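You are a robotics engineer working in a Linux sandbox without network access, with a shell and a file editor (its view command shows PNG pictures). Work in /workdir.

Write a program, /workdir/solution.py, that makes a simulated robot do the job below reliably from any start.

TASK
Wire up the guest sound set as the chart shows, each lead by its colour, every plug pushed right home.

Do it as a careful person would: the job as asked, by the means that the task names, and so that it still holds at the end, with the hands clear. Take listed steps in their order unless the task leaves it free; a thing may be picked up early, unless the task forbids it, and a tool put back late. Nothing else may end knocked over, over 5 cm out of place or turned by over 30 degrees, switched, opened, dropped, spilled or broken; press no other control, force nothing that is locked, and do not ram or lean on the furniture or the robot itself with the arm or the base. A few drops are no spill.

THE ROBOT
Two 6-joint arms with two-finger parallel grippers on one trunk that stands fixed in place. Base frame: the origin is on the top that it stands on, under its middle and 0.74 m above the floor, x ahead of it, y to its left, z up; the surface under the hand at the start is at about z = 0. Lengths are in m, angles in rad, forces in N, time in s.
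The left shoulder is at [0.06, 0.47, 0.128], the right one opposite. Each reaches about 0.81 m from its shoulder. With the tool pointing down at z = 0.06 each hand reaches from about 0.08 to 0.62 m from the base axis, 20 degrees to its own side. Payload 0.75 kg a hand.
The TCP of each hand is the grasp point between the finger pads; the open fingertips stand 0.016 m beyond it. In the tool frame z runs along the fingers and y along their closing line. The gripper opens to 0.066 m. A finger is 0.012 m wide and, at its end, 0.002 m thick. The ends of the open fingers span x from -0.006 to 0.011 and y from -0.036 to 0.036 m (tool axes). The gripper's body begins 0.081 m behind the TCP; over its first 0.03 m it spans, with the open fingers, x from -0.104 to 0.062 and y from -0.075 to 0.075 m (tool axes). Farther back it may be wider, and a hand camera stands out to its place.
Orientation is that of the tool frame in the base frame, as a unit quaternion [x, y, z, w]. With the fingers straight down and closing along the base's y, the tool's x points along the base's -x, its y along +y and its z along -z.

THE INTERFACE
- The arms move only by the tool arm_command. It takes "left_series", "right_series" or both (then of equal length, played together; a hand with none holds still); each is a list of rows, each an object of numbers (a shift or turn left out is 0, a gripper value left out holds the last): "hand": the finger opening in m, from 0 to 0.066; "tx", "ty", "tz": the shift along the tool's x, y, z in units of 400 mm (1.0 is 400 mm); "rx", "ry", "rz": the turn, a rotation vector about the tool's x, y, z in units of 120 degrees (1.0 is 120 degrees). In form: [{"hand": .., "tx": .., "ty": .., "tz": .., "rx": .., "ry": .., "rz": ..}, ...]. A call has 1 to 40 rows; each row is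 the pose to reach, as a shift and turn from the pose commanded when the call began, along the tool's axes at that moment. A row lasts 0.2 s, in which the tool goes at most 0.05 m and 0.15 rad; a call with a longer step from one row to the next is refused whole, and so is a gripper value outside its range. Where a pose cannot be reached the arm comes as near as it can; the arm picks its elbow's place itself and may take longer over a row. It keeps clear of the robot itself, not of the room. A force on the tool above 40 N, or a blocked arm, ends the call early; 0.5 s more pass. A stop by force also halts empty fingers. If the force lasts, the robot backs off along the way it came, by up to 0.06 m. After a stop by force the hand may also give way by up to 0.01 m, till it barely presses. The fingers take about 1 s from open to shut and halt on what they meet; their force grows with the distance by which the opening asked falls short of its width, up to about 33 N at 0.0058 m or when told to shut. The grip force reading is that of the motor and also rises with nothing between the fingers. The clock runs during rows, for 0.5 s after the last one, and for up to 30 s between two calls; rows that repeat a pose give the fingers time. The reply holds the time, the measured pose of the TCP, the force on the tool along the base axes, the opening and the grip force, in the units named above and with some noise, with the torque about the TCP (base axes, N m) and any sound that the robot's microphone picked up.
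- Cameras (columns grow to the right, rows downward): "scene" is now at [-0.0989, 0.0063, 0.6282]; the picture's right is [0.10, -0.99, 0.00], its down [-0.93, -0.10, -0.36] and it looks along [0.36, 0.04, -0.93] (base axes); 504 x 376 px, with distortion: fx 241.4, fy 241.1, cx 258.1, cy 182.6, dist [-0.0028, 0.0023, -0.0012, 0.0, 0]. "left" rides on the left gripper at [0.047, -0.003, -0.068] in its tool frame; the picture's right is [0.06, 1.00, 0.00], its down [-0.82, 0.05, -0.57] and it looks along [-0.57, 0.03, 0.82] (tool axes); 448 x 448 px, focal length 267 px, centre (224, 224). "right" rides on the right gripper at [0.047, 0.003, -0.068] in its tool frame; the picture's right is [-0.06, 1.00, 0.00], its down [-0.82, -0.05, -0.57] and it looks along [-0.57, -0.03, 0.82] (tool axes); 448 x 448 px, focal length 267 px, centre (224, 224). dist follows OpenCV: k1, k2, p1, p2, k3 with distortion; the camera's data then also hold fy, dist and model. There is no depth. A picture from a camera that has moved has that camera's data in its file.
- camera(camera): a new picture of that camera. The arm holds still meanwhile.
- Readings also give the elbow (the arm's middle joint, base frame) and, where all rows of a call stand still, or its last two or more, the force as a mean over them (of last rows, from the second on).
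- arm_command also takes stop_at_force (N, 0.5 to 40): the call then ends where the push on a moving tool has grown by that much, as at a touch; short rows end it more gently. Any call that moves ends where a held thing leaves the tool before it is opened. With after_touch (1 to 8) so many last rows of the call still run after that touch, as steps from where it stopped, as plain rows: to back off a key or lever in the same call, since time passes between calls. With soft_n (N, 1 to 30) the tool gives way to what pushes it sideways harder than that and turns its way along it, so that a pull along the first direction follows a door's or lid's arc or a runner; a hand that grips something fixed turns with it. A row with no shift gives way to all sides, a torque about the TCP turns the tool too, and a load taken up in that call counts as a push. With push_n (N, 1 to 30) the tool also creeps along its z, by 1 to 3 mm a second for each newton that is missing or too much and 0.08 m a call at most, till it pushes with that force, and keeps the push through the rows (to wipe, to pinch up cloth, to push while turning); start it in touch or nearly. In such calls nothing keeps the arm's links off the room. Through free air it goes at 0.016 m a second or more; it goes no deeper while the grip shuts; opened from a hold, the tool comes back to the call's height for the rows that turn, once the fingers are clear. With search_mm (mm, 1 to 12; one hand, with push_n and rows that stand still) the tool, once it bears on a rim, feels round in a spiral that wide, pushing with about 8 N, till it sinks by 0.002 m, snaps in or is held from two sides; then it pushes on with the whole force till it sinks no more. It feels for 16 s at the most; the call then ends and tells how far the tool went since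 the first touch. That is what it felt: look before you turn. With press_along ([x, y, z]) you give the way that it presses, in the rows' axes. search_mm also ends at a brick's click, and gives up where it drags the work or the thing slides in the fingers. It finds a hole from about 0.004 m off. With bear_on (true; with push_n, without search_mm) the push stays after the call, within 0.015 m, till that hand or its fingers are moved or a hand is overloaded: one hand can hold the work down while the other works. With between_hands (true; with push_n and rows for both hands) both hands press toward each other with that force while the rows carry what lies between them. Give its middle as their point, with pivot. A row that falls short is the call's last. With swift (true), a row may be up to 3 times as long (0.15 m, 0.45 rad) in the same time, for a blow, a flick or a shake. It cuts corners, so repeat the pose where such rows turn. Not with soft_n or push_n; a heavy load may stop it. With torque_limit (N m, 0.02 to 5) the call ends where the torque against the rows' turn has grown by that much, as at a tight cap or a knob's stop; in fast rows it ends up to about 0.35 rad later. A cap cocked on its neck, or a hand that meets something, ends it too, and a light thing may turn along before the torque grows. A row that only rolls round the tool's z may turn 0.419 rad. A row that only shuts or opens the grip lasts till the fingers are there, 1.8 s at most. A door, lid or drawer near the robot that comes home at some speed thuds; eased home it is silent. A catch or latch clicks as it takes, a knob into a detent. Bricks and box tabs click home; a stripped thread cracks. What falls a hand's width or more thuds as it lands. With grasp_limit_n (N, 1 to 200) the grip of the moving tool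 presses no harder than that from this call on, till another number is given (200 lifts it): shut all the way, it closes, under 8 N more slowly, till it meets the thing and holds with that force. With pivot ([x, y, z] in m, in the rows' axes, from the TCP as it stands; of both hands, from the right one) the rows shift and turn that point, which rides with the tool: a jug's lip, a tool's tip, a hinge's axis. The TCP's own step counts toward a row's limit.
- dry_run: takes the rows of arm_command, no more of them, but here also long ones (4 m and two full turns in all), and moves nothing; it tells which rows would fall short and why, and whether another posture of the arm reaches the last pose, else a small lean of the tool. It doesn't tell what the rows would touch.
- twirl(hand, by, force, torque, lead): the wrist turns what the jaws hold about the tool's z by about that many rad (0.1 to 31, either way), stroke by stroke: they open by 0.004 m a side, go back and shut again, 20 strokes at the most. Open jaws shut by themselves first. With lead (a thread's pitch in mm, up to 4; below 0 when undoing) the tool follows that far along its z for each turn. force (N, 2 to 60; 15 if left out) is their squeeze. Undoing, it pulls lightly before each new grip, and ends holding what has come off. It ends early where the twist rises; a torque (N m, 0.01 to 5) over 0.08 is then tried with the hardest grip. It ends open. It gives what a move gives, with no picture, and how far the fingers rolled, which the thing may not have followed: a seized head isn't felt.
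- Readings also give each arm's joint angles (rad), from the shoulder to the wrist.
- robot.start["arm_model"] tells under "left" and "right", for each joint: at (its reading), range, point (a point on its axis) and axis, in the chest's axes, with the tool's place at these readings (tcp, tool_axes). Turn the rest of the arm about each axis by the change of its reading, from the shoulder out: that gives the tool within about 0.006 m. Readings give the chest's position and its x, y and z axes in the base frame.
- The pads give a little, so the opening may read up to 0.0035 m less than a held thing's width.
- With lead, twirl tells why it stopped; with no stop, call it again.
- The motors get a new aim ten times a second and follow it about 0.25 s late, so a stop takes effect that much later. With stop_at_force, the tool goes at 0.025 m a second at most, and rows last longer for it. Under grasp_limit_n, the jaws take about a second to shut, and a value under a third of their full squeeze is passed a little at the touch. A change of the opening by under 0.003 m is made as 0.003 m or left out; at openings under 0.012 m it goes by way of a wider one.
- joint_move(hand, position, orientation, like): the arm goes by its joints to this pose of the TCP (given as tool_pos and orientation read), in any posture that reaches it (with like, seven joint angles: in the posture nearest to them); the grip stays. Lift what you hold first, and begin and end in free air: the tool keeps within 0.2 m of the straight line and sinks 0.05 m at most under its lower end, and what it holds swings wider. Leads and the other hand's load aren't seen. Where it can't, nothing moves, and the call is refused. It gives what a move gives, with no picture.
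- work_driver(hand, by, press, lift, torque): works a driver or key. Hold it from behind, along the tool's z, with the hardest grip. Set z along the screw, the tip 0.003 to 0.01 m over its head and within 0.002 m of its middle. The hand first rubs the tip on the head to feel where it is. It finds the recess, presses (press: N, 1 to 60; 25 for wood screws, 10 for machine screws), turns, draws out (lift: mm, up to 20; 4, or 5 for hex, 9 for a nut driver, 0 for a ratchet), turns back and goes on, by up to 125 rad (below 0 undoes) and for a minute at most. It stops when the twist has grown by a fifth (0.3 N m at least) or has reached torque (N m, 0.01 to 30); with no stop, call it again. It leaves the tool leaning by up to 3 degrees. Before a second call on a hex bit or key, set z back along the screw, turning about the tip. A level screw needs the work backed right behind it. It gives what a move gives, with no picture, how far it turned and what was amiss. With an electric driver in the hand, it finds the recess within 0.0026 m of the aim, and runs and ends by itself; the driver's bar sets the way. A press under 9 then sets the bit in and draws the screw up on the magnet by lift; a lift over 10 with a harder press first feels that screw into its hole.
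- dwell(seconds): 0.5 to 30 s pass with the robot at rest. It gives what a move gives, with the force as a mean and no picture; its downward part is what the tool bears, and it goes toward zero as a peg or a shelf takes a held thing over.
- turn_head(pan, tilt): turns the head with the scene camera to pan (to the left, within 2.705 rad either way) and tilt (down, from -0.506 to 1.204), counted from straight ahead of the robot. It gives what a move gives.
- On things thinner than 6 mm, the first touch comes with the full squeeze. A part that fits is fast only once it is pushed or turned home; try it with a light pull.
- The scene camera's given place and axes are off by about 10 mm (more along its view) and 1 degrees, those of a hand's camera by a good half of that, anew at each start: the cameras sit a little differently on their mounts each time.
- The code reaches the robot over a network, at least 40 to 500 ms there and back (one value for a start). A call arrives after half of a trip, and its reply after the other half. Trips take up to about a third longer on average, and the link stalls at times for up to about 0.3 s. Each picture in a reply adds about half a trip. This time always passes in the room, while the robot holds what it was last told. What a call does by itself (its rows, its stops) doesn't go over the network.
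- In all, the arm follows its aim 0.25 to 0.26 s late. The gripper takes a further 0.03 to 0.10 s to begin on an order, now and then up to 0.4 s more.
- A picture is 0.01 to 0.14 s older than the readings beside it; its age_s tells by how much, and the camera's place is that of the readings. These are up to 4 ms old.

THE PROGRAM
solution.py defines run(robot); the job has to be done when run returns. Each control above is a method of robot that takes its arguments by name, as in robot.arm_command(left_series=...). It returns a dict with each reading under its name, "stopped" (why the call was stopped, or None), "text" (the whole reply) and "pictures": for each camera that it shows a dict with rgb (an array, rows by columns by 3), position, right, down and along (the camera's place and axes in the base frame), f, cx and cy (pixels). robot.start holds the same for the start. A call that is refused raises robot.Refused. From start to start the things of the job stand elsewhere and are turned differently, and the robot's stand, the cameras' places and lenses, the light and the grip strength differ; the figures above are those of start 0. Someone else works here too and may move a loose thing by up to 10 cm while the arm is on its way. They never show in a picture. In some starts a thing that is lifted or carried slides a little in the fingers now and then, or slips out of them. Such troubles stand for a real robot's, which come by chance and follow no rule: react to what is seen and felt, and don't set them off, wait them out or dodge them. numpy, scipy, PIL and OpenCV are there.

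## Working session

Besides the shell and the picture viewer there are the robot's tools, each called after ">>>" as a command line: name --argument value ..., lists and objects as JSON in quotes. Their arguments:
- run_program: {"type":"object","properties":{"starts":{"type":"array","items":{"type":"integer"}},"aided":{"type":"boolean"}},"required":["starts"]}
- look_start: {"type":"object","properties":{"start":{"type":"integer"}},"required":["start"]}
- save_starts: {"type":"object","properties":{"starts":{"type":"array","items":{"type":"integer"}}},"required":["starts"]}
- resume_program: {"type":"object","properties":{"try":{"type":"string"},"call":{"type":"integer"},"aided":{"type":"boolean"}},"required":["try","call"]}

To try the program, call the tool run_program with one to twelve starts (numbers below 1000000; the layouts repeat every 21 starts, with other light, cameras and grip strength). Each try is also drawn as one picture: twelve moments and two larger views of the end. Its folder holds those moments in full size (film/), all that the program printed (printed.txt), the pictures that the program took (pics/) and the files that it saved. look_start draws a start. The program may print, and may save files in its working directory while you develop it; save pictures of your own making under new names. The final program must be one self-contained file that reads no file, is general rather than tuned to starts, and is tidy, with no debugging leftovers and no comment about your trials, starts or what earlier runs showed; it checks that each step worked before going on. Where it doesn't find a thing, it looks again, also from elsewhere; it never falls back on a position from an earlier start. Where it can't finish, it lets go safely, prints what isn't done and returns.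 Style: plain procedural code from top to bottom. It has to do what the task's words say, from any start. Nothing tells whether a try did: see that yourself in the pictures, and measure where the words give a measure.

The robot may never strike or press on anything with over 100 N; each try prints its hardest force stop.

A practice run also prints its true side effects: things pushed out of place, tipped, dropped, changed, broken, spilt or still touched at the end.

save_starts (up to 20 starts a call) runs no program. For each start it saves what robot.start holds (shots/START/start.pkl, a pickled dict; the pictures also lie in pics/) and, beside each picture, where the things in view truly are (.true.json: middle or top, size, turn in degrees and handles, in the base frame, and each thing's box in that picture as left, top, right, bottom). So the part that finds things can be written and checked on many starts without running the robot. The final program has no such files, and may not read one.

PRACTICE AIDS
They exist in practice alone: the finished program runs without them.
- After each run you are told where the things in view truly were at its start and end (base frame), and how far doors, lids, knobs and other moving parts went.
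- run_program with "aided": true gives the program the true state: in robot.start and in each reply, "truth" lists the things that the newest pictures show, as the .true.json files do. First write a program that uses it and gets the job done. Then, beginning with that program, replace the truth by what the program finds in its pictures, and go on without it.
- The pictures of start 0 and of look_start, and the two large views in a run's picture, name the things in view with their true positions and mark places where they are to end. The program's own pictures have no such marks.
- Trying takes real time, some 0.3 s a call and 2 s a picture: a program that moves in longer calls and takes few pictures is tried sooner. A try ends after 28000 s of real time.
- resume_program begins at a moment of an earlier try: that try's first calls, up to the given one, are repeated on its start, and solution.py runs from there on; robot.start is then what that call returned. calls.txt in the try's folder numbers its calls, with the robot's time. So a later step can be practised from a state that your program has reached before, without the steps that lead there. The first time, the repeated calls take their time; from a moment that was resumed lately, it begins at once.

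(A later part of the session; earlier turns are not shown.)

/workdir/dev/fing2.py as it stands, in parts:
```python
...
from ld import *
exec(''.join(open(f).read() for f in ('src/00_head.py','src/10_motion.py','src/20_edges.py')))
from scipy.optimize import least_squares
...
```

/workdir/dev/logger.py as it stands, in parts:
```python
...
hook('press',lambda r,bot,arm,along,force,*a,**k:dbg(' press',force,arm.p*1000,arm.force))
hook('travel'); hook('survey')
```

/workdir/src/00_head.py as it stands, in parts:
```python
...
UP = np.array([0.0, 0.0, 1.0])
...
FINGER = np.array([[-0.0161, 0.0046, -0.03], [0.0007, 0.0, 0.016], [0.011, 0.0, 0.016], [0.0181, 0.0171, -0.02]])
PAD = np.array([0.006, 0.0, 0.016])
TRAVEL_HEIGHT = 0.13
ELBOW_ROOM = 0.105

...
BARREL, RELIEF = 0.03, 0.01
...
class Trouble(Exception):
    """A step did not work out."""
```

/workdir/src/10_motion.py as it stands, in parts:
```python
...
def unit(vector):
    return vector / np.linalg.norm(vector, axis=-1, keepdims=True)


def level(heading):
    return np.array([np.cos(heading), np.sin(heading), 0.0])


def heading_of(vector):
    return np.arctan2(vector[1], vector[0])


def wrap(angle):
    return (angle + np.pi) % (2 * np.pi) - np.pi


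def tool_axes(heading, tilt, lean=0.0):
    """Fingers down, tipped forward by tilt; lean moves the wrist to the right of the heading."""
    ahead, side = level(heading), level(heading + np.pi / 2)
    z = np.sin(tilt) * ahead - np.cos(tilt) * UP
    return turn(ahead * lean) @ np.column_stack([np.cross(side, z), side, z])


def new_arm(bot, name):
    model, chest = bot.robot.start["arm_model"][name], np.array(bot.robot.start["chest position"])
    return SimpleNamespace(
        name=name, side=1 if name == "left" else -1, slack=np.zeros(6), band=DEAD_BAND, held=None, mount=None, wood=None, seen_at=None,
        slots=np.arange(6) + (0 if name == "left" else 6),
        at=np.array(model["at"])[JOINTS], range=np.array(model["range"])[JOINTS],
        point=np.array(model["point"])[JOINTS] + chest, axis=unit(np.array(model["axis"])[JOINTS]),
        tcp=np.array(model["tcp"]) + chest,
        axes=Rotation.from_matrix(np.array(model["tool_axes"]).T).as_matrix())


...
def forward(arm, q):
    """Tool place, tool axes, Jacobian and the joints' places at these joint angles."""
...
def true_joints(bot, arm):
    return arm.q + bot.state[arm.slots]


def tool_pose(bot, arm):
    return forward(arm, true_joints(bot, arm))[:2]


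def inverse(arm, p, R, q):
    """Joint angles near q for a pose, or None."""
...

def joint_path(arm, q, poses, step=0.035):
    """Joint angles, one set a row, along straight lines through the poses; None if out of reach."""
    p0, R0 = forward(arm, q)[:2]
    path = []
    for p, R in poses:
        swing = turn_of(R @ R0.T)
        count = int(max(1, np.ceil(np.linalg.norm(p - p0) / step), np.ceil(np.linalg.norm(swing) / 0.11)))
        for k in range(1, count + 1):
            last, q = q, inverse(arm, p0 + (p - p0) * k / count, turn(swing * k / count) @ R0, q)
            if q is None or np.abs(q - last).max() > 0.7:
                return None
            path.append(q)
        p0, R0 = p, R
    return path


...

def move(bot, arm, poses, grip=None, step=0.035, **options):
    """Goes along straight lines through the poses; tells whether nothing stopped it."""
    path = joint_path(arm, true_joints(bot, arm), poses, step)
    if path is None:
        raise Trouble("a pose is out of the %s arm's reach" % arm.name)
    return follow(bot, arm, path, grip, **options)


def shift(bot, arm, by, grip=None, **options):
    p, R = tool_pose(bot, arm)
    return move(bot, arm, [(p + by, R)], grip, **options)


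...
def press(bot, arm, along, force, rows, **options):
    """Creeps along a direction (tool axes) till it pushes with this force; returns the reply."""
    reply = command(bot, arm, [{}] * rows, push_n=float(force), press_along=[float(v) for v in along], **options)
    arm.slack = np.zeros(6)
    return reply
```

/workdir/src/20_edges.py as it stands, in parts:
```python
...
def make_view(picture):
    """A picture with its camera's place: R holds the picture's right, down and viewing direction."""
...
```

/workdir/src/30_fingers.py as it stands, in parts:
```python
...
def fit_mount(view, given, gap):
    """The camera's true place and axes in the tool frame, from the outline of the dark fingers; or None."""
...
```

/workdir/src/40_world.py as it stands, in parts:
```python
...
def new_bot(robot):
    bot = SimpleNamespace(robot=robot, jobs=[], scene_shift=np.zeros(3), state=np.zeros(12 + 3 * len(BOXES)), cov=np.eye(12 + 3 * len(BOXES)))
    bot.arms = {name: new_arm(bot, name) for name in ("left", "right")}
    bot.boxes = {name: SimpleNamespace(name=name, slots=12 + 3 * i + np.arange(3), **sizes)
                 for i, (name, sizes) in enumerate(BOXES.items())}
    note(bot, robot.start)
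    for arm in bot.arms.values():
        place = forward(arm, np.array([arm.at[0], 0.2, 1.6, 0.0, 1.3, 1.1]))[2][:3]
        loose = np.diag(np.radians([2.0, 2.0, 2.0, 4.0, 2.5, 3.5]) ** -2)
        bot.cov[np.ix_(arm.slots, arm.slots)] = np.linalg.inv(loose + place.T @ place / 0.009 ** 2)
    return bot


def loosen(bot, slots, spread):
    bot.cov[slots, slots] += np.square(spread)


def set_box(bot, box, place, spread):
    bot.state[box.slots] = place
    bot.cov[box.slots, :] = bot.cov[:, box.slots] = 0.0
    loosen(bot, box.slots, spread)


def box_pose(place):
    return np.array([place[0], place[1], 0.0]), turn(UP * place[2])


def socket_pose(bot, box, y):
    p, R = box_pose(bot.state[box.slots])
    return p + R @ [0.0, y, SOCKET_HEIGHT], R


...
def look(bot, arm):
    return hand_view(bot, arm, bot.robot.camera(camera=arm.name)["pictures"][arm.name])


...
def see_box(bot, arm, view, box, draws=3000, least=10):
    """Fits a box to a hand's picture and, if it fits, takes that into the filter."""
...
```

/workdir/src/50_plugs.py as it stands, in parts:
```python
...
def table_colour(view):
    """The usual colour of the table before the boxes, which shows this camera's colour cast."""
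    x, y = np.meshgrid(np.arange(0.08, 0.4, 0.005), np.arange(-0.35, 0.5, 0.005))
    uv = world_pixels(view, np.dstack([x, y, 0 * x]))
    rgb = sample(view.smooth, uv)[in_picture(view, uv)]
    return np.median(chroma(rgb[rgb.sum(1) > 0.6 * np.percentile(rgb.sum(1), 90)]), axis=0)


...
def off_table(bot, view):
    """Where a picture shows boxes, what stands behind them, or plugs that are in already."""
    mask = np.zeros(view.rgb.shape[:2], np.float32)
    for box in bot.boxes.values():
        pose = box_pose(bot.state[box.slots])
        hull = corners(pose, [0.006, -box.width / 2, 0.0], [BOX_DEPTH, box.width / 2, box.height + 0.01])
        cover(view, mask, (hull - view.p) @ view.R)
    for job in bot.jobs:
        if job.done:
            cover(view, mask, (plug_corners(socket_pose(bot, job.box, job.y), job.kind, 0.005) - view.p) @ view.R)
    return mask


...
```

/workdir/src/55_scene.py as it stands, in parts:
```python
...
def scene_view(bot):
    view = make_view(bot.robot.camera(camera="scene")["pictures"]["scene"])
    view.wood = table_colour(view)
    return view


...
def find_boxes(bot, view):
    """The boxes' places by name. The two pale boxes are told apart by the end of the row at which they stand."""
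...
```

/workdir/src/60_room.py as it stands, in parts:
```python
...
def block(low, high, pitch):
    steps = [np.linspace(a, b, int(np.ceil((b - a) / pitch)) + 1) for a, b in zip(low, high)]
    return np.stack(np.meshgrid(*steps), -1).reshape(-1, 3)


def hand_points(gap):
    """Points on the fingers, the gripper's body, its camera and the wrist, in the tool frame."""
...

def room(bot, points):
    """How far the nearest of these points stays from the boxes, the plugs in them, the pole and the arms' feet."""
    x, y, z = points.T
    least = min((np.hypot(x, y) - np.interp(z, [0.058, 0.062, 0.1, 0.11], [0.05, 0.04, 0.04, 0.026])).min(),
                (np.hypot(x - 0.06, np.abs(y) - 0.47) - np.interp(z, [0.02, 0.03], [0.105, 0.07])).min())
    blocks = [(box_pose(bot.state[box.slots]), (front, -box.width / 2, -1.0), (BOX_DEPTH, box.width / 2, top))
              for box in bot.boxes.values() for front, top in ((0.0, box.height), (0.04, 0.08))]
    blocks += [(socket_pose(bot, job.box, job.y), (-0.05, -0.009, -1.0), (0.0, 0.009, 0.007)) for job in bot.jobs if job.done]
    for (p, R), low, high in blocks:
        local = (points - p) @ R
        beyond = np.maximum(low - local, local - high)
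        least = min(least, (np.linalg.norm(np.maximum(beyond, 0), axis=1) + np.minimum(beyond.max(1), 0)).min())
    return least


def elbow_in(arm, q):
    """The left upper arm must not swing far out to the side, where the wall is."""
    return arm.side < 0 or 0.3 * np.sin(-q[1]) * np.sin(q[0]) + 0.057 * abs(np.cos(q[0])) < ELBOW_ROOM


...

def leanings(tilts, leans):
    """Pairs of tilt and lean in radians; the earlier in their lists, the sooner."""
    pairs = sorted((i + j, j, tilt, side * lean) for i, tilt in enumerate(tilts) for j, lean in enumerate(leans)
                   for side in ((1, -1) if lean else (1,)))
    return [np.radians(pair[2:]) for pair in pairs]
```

View /workdir/view/m.png

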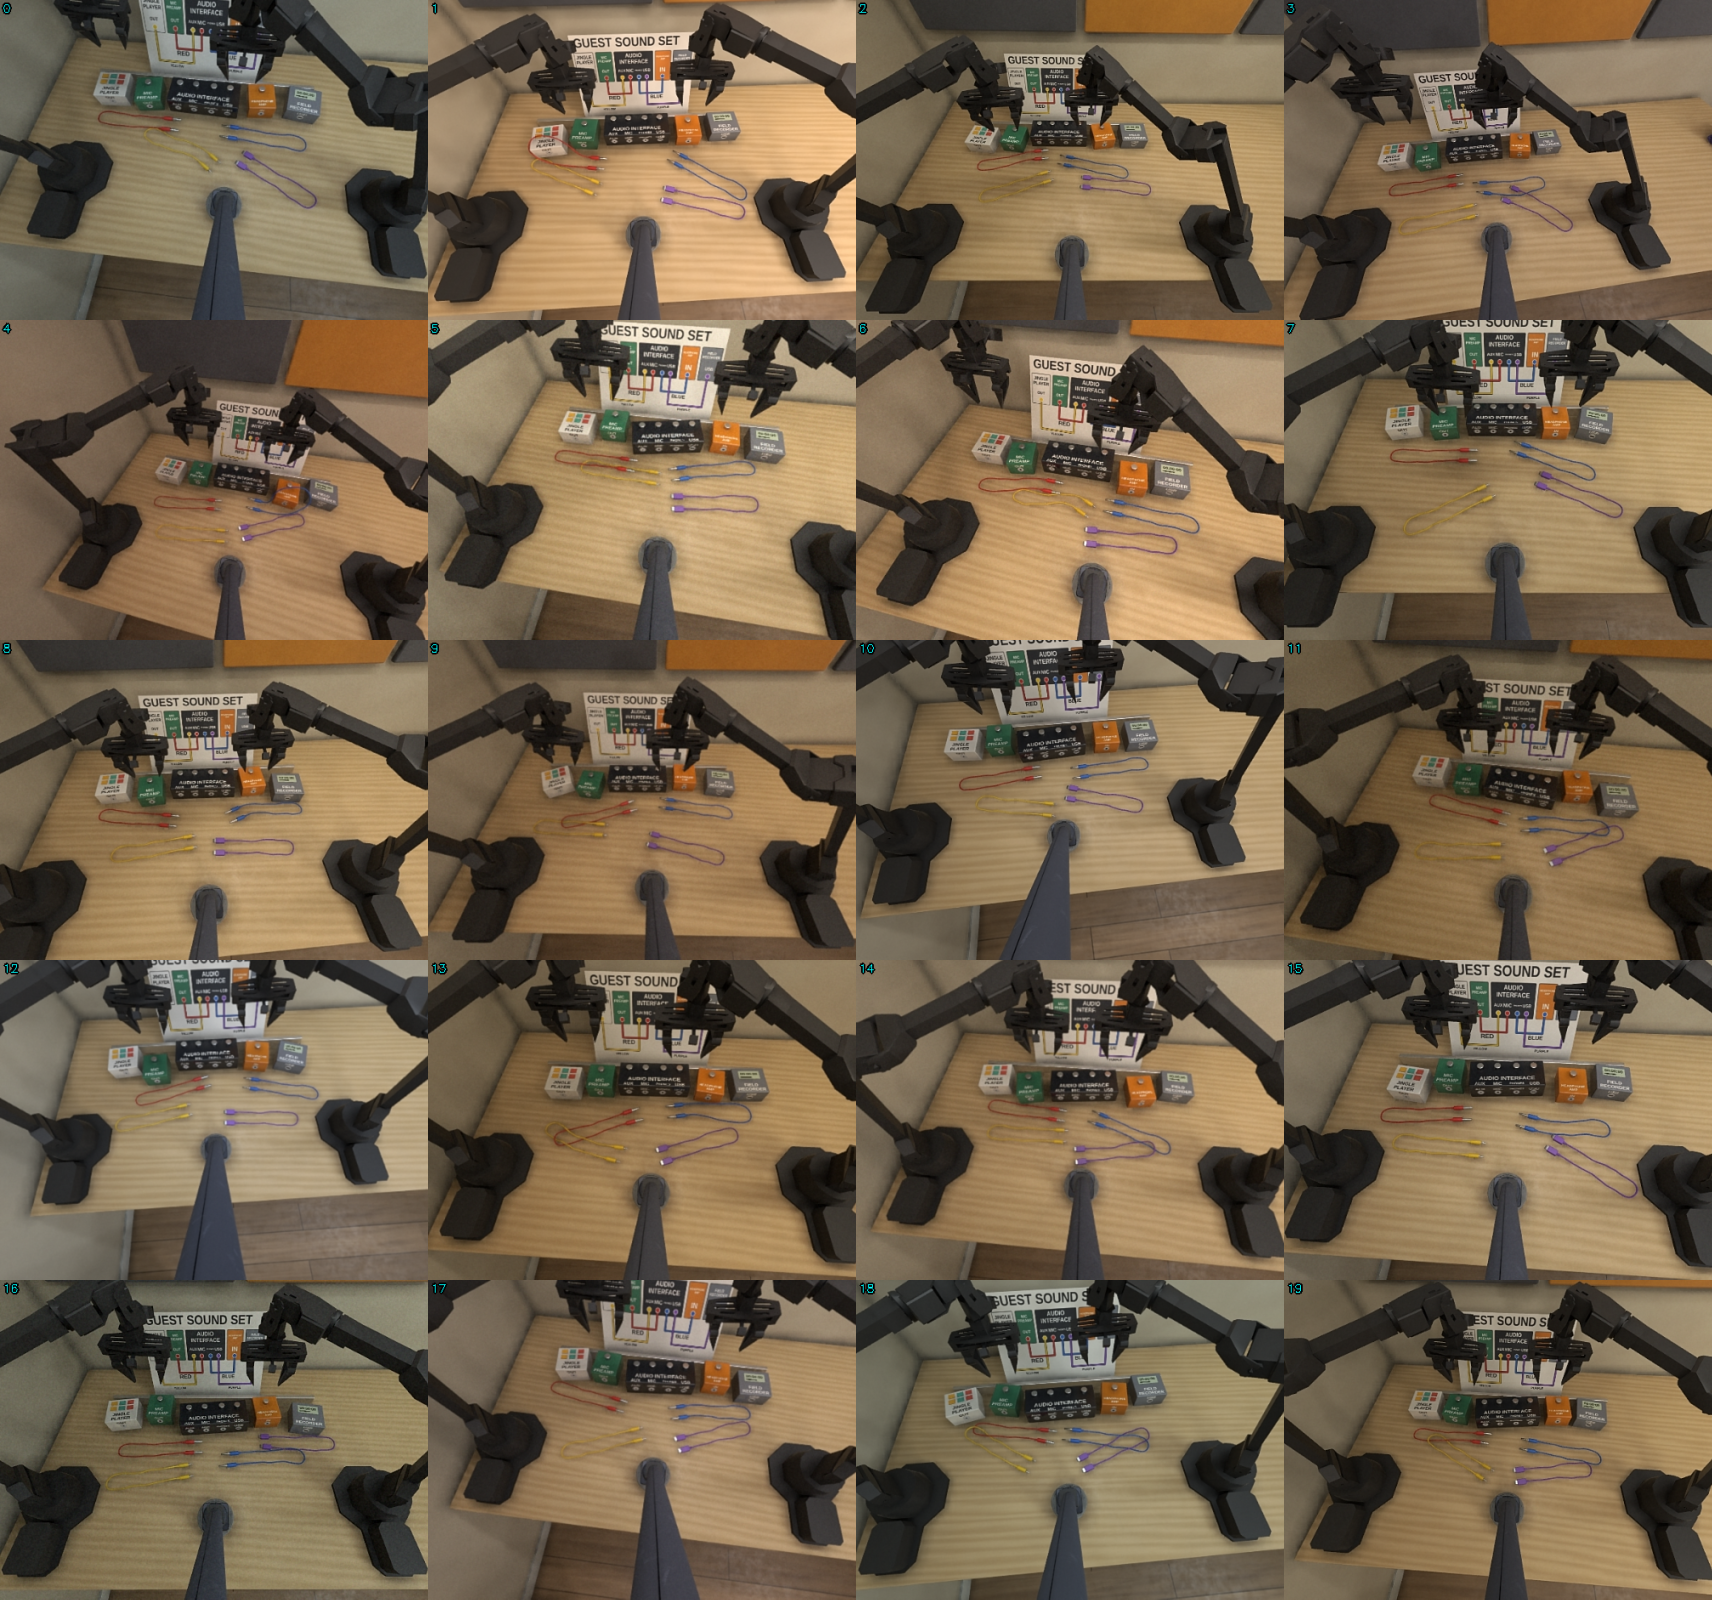

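```bash
cd /workdir && python3 - <<'E'
import re
s=open('src/60_room.py').read()
a=s.index('def elbow_in'); b=s.index('def leanings')
new='''def elbow_in(arm, q, more=0.0):
    """The left upper arm must not swing far out to the side, where the wall is."""
    return arm.side < 0 or 0.3 * np.sin(-q[1]) * np.sin(q[0]) + 0.057 * abs(np.cos(q[0])) < ELBOW_ROOM + more


def posture(arm, pose):
    """Joint angles for a pose, or None."""
    away = heading_of(pose[0] - arm.point[0])
    roll = wrap(heading_of(pose[1][:, 1]) - np.pi / 2 - away)
    q = inverse(arm, *pose, np.array([-away * arm.side, 0.1, 1.8, 0.0, 1.2, roll * arm.side]))
    return q if q is not None and elbow_in(arm, q) else None


def room_at(bot, pose, points):
    return room(bot, pose[0] + points @ pose[1].T)


def fits(bot, arm, pose, points, margin):
    return room_at(bot, pose, points) >= margin and posture(arm, pose) is not None


def passable(bot, arm, q, poses, points, margin):
    path = joint_path(arm, q, poses, 0.015)
    return path is not None and all(
        (elbow_in(arm, step, 0.005) or not elbow_in(arm, q)) and room_at(bot, forward(arm, step), points) >= margin for step in path)


def ways_out(bot, arm, q, points, height):
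    """Joint angles in the open, at least this high, to which a straight way leads from q."""
    p, R = forward(arm, q)[:2]
    rise, found = max(0.0, height - p[2]), []
    margin = min(0.008, room_at(bot, (p, R), points) - 0.002)
    upright = tool_axes(heading_of(R[:, 1]) - np.pi / 2, -0.17)
    for pose in ((p + rise * UP, R), (p - rise * R[:, 2], R), (p + rise * UP - 0.02 * level(0.0), R),
                 (p + rise * UP, upright), (p + rise * UP + 0.025 * unit(p * [1, 1, 0]), R),
                 (p + rise * UP - 0.02 * level(0.0) - 0.03 * level(arm.side * np.pi / 2), upright)):
        if len(found) < 2 and room_at(bot, pose, points) >= 0.012 and passable(bot, arm, q, [pose], points, margin):
            found.append(joint_path(arm, q, [pose])[-1])
    return found


def find_route(bot, arm, goal, points, heights):
    """Poses that lead up, across and down to the goal with everything clear; or None."""
    start, end = true_joints(bot, arm), posture(arm, goal)
    for height in heights:
        for up in ways_out(bot, arm, start, points, height):
            for down in ways_out(bot, arm, end, points, height):
                first, last = forward(arm, up)[:2], forward(arm, down)[:2]
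                middle = np.clip((first[0] + last[0]) / 2, [0.18, -0.25, height], [0.25, 0.25, height])
                neutral = [[(p, tool_axes(heading_of(p - arm.point[0]), 0.0))]
                           for p in (middle, np.array([0.2, 0.15 * arm.side, height]))]
                for via in [[], [(middle, first[1])], [(middle, last[1])]] + neutral:
                    if passable(bot, arm, up, via + [last], points, 0.01):
                        return [first] + via + [last, goal]
    return None


def travel(bot, arm, goals, grip, margin=0.01):
    """Goes to the first of the goals that has room and a free way; returns it, or None. With no grip, it carries a plug."""
    points = hand_points(arm.gap if grip is None else grip)
    if arm.held is not None:
        points = np.vstack([points, plug_points(arm.job.kind) @ arm.held[1].T + arm.held[0]])
    for goal in goals:
        route = fits(bot, arm, goal, points, margin) and find_route(bot, arm, goal, points, TRAVEL_HEIGHTS[grip is None])
        if route:
            if not move(bot, arm, route, grip, wait=1):
                raise Trouble("the %s arm was stopped on its way" % arm.name)
            return goal
    return None


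def park(bot, arm):
    goal = np.array([0.3, 0.42 * arm.side, 0.26]), tool_axes(0.0, 0.0)
    if np.linalg.norm(tool_pose(bot, arm)[0] - goal[0]) > 0.03 and travel(bot, arm, [goal], 0.04) is None:
        raise Trouble("the %s hand has no free way" % arm.name)


'''
s=s[:a]+new+s[b:]
s=s.replace('''def room(bot, points):''','''def plug_points(kind):
    return block((-BARREL, -kind.across[0], -kind.across[1]), (kind.pin, *kind.across), 0.02)


def room(bot, points):''')
s=s.replace('for job in bot.jobs if job.done]','for job in bot.jobs if job.inside]')
open('src/60_room.py','w').write(s)

s=open('src/10_motion.py').read()
s=s.replace("held=None, mount=None","held=None, job=None, mount=None")
s=s.replace('''def joint_path(arm, q, poses, step=0.035):
    """Joint angles, one set a row, along straight lines through the poses; None if out of reach."""''','''def joint_path(arm, q, poses, step=0.035, wait=0):
    """Joint angles, one set a row, along straight lines through the poses; None if out of reach."""''')
s=s.replace('''        p0, R0 = p, R
    return path
''','''        path += [q] * wait * (count > 1 and p is not poses[-1][0])
        p0, R0 = p, R
    return path
''')
s=s.replace("def move(bot, arm, poses, grip=None, step=0.035, **options):","def move(bot, arm, poses, grip=None, step=0.035, wait=0, **options):")
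s=s.replace("poses, step)\n    if path is None","poses, step, wait)\n    if path is None")
open('src/10_motion.py','w').write(s)

s=open('src/00_head.py').read()
s=s.replace("TRAVEL_HEIGHT = 0.13\n","TRAVEL_HEIGHTS = {False: (0.09, 0.13, 0.2), True: (0.06, 0.085, 0.12)}\n")
open('src/00_head.py','w').write(s)
s=open('src/50_plugs.py').read()
s=s.replace("if job.done:","if job.inside:")
open('src/50_plugs.py','w').write(s)
s=open('src/40_world.py').read()
s=s.replace("SimpleNamespace(name=name, slots=12","SimpleNamespace(name=name, seated_at=None, slots=12")
open('src/40_world.py','w').write(s)
E
cat > src/70_boxes.py <<'E'
# ---------------------------------------------------------------- the boxes

def calibrate_hand(bot, arm):
    """Finds how the hand's camera sits on its mount, and its colour cast, over the bare table."""
    for x, y, heading in ((0.2, 0.22, -0.6), (0.22, 0.15, -1.2), (0.24, 0.28, -0.2)):
        travel(bot, arm, [(np.array([x, y * arm.side, 0.15]), tool_axes(heading * arm.side, -0.1))], 0.034)
        view = make_view(bot.robot.camera(camera=arm.name)["pictures"][arm.name])
        given = arm.R.T @ (view.p - arm.p), arm.R.T @ view.R
        arm.mount, arm.wood = fit_mount(view, given, arm.gap), table_colour(view)
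        if arm.mount is not None:
            return
    arm.mount = given


def spot_boxes(bot):
    """The boxes' places as the head sees them, with both arms out of its way."""
    for arm in bot.arms.values():
        park(bot, arm)
    for pan, tilt in ((0.0, 1.08), (0.15, 0.95), (-0.15, 1.18)):
        bot.robot.turn_head(pan=pan, tilt=tilt)
        places = find_boxes(bot, scene_view(bot))
        if places is not None:
            return places
    raise Trouble("the five boxes are not to be seen")


def survey(bot, arm, box, y=0.0):
    """Measures a box with the empty hand's camera; if it is not where it was, the head looks for it first."""
    for back, up, again in ((0.05, 0.07, False), (0.07, 0.12, False), (0.07, 0.1, True), (0.09, 0.09, False)):
        if again:
            set_box(bot, box, spot_boxes(bot)[box.name] + bot.scene_shift, [0.01, 0.01, 0.05])
        p, R = socket_pose(bot, box, y)
        poses = [(p + R @ [-back, -aside * arm.side, up + rise], tool_axes(heading_of(R[:, 0]) + 7 * aside * arm.side, tilt, lean))
                 for rise in (0.0, 0.03) for aside in (0.0, 0.03, 0.06) for tilt, lean in leanings((8, 0, -7), (0, 10))]
        if travel(bot, arm, poses, 0.06) is not None:
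            view = look(bot, arm)
            if see_box(bot, arm, view, box, 30000):
                return view
            loosen(bot, box.slots, [0.012, 0.012, 0.06])
    raise Trouble("the %s is not to be found" % box.name)


def seat(bot, arm, box):
    """Slides a box back against the rail with the fingertips, so that it stands firm when a plug is pushed in."""
    p, R = box_pose(bot.state[box.slots])
    ahead, gap = level(0.0), 0.045
    front = p - (0.012 + 0.03 * abs(R[1, 0])) * ahead
    poses = [(front + UP * (height + gap / 2 * abs(np.sin(lean))) - tool_axes(0.0, tilt, lean) @ PAD, tool_axes(0.0, tilt, lean))
             for height in (0.024, 0.046) for tilt, lean in leanings((26, 22), (0, 7, 14, 21))]
    if travel(bot, arm, poses, gap, 0.002) is not None:
        start = tool_pose(bot, arm)[0]
        for _ in range(8):
            last, axes = tool_pose(bot, arm)
            reply = press(bot, arm, axes.T @ ahead, box.slides_at, 6)
            if reply["stopped"] or (tool_pose(bot, arm)[0] - last) @ ahead < 0.002 or (last - start) @ ahead > 0.12:
                break
        end, axes = tool_pose(bot, arm)
        set_box(bot, box, [(end + axes @ FINGER[1])[0], p[1], 0.0], [0.004, 0.01, 0.07])
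        shift(bot, arm, 0.012 * UP - 0.018 * ahead)
        survey(bot, arm, box)
    box.seated_at = bot.state[box.slots]


def is_seated(bot, box):
    return box.seated_at is not None and np.all(np.abs(bot.state[box.slots] - box.seated_at) < [0.012, 0.03, 0.1])


def prepare(bot):
    """Finds the boxes, and has each arm learn its camera and its own errors on them."""
    places = spot_boxes(bot)
    for name, box in bot.boxes.items():
        set_box(bot, box, places[name], [0.007, 0.008, 0.045])
    for axis in (12, 13):
        bot.cov[axis::3, axis::3] += 0.013 ** 2
    for arm, names in zip(bot.arms.values(), (("mic preamp", "audio interface", "jingle player"),
                                              ("headphone amp", "field recorder"))):
        calibrate_hand(bot, arm)
        for name in names:
            survey(bot, arm, bot.boxes[name])
            bot.scene_shift += (bot.state[bot.boxes[name].slots] - places[name]) * [1, 1, 0] / len(places)
        for name in names:
            seat(bot, arm, bot.boxes[name])
        park(bot, arm)


E
sed -i "s/hook('travel'); hook('survey')/hook('travel',lambda r,*a,**k: r is None and dbg('NO ROUTE')); hook('survey')/" dev/logger.py
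dev/mk.sh dev/x7.py
```

```text
(no output)
```

>>> run_program --starts '[12,4,15]' --aided true

```text
start 12: the program ran to its end; ended at 124 s after 58 calls; force stops 0; side effects: none; picture: runs/014_start12/film.png
truly, at the start (base frame, m): yellow lead middle [0.129, 0.25, 0.003]; yellow plug middle [0.134, 0.106, 0.006], turned -170.0 degrees; yellow plug middle [0.175, 0.113, 0.006], turned -170.0 degrees; red lead middle [0.231, 0.188, 0.003]; red plug middle [0.248, 0.038, 0.007], turned -166.0 degrees; red plug middle [0.288, 0.048, 0.007], turned -165.0 degrees; blue lead middle [0.217, -0.299, 0.003]; blue plug middle [0.23, -0.148, 0.007], turned -13.0 degrees; blue plug middle [0.272, -0.157, 0.007], turned -13.0 degrees; purple lead middle [0.107, -0.198, 0.003]; purple plug middle [0.096, -0.057, 0.006], turned -4.0 degrees; purple plug middle [0.138, -0.061, 0.006], turned -4.0 degrees; mic preamp middle [0.322, 0.21, 0.037], turned -88.0 degrees; headphone amp middle [0.359, -0.178, 0.037], turned -99.0 degrees; audio interface middle [0.379, 0.014, 0.039], turned -90.0 degrees; field recorder middle [0.346, -0.313, 0.031], turned -108.0 degrees
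truly, at the end (base frame, m): yellow lead middle [0.129, 0.25, 0.003]; yellow plug middle [0.134, 0.106, 0.006], turned -170.0 degrees; yellow plug middle [0.175, 0.113, 0.006], turned -170.0 degrees; red lead middle [0.231, 0.188, 0.003]; red plug middle [0.248, 0.038, 0.007], turned -166.0 degrees; red plug middle [0.288, 0.048, 0.007], turned -165.0 degrees; blue lead middle [0.217, -0.299, 0.003]; blue plug middle [0.23, -0.148, 0.007], turned -13.0 degrees; blue plug middle [0.272, -0.157, 0.007], turned -13.0 degrees; purple lead middle [0.107, -0.198, 0.003]; purple plug middle [0.096, -0.057, 0.006], turned -4.0 degrees; purple plug middle [0.138, -0.061, 0.006], turned -4.0 degrees; jingle player middle [0.381, 0.335, 0.032], turned -90.0 degrees; field recorder middle [0.381, -0.321, 0.031], turned -90.0 degrees; mic preamp middle [0.381, 0.21, 0.037], turned -90.0 degrees; headphone amp middle [0.381, -0.178, 0.037], turned -90.0 degrees

start 4: the program ran to its end; ended at 102 s after 55 calls; force stops 0; side effects: none; picture: runs/014_start4/film.png
truly, at the start (base frame, m): yellow lead middle [0.099, 0.192, 0.003]; yellow plug middle [0.097, 0.048, 0.006], turned -172.0 degrees; yellow plug middle [0.139, 0.054, 0.006], turned -172.0 degrees; red lead middle [0.219, 0.258, 0.003]; red plug middle [0.219, 0.106, 0.007], turned -172.0 degrees; red plug middle [0.26, 0.112, 0.007], turned -172.0 degrees; blue lead middle [0.297, -0.187, 0.041]; blue plug middle [0.254, -0.06, 0.007], turned -5.0 degrees; blue plug middle [0.297, -0.064, 0.007], turned -5.0 degrees; purple lead middle [0.211, -0.165, 0.003]; purple plug middle [0.131, -0.049, 0.006], turned 26.0 degrees; purple plug middle [0.169, -0.03, 0.006], turned 26.0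 degrees; headphone amp middle [0.34, -0.186, 0.037], turned -99.0 degrees; audio interface middle [0.38, 0.01, 0.039], turned -90.0 degrees; wiring chart middle [0.536, -0.045, 0.139], turned -91.0 degrees; mic preamp middle [0.37, 0.199, 0.037], turned -90.0 degrees
truly, at the end (base frame, m): yellow lead middle [0.099, 0.192, 0.003]; yellow plug middle [0.097, 0.048, 0.006], turned -172.0 degrees; yellow plug middle [0.139, 0.054, 0.006], turned -172.0 degrees; red lead middle [0.219, 0.258, 0.003]; red plug middle [0.219, 0.106, 0.007], turned -172.0 degrees; red plug middle [0.26, 0.112, 0.007], turned -172.0 degrees; blue lead middle [0.319, -0.187, 0.031]; blue plug middle [0.256, -0.061, 0.007], turned -4.0 degrees; blue plug middle [0.305, -0.065, 0.007], turned 12.0 degrees; purple lead middle [0.211, -0.165, 0.003]; purple plug middle [0.131, -0.049, 0.006], turned 26.0 degrees; purple plug middle [0.169, -0.03, 0.006], turned 26.0 degrees; field recorder middle [0.381, -0.333, 0.031], turned -90.0 degrees; jingle player middle [0.381, 0.336, 0.032], turned -90.0 degrees; mic preamp middle [0.381, 0.197, 0.037], turned -90.0 degrees; headphone amp middle [0.381, -0.187, 0.037], turned -90.0 degrees

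start 15: the program ran to its end; ended at 122 s after 59 calls; force stops 0; side effects: none; picture: runs/014_start15/film.png
truly, at the start (base frame, m): yellow lead middle [0.128, 0.241, 0.003]; yellow plug middle [0.102, 0.1, 0.006], turned 178.0 degrees; yellow plug middle [0.143, 0.098, 0.006], turned 178.0 degrees; red lead middle [0.226, 0.307, 0.003]; red plug middle [0.216, 0.156, 0.007], turned -176.0 degrees; red plug middle [0.257, 0.159, 0.007], turned -176.0 degrees; blue lead middle [0.208, -0.204, 0.003]; blue plug middle [0.198, -0.05, 0.007], turned -14.0 degrees; blue plug middle [0.239, -0.06, 0.007], turned -14.0 degrees; purple lead middle [0.077, -0.259, 0.003]; purple plug middle [0.128, -0.128, 0.006], turned -30.0 degrees; purple plug middle [0.165, -0.149, 0.006], turned -30.0 degrees; mic preamp middle [0.363, 0.205, 0.037], turned -91.0 degrees; headphone amp middle [0.346, -0.19, 0.037], turned -92.0 degrees; audio interface middle [0.361, 0.018, 0.039], turned -86.0 degrees; jingle player middle [0.326, 0.331, 0.032], turned -97.0 degrees
truly, at the end (base frame, m): yellow lead middle [0.128, 0.241, 0.003]; yellow plug middle [0.102, 0.1, 0.006], turned 178.0 degrees; yellow plug middle [0.143, 0.098, 0.006], turned 178.0 degrees; red lead middle [0.226, 0.307, 0.003]; red plug middle [0.216, 0.156, 0.007], turned -176.0 degrees; red plug middle [0.257, 0.159, 0.007], turned -176.0 degrees; blue lead middle [0.208, -0.204, 0.003]; blue plug middle [0.198, -0.05, 0.007], turned -14.0 degrees; blue plug middle [0.239, -0.06, 0.007], turned -14.0 degrees; purple lead middle [0.077, -0.259, 0.003]; purple plug middle [0.128, -0.128, 0.006], turned -30.0 degrees; purple plug middle [0.165, -0.149, 0.006], turned -30.0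 degrees; jingle player middle [0.381, 0.33, 0.032], turned -90.0 degrees; field recorder middle [0.381, -0.324, 0.031], turned -90.0 degrees; mic preamp middle [0.38, 0.204, 0.037], turned -91.0 degrees; headphone amp middle [0.381, -0.19, 0.037], turned -90.0 degrees
```

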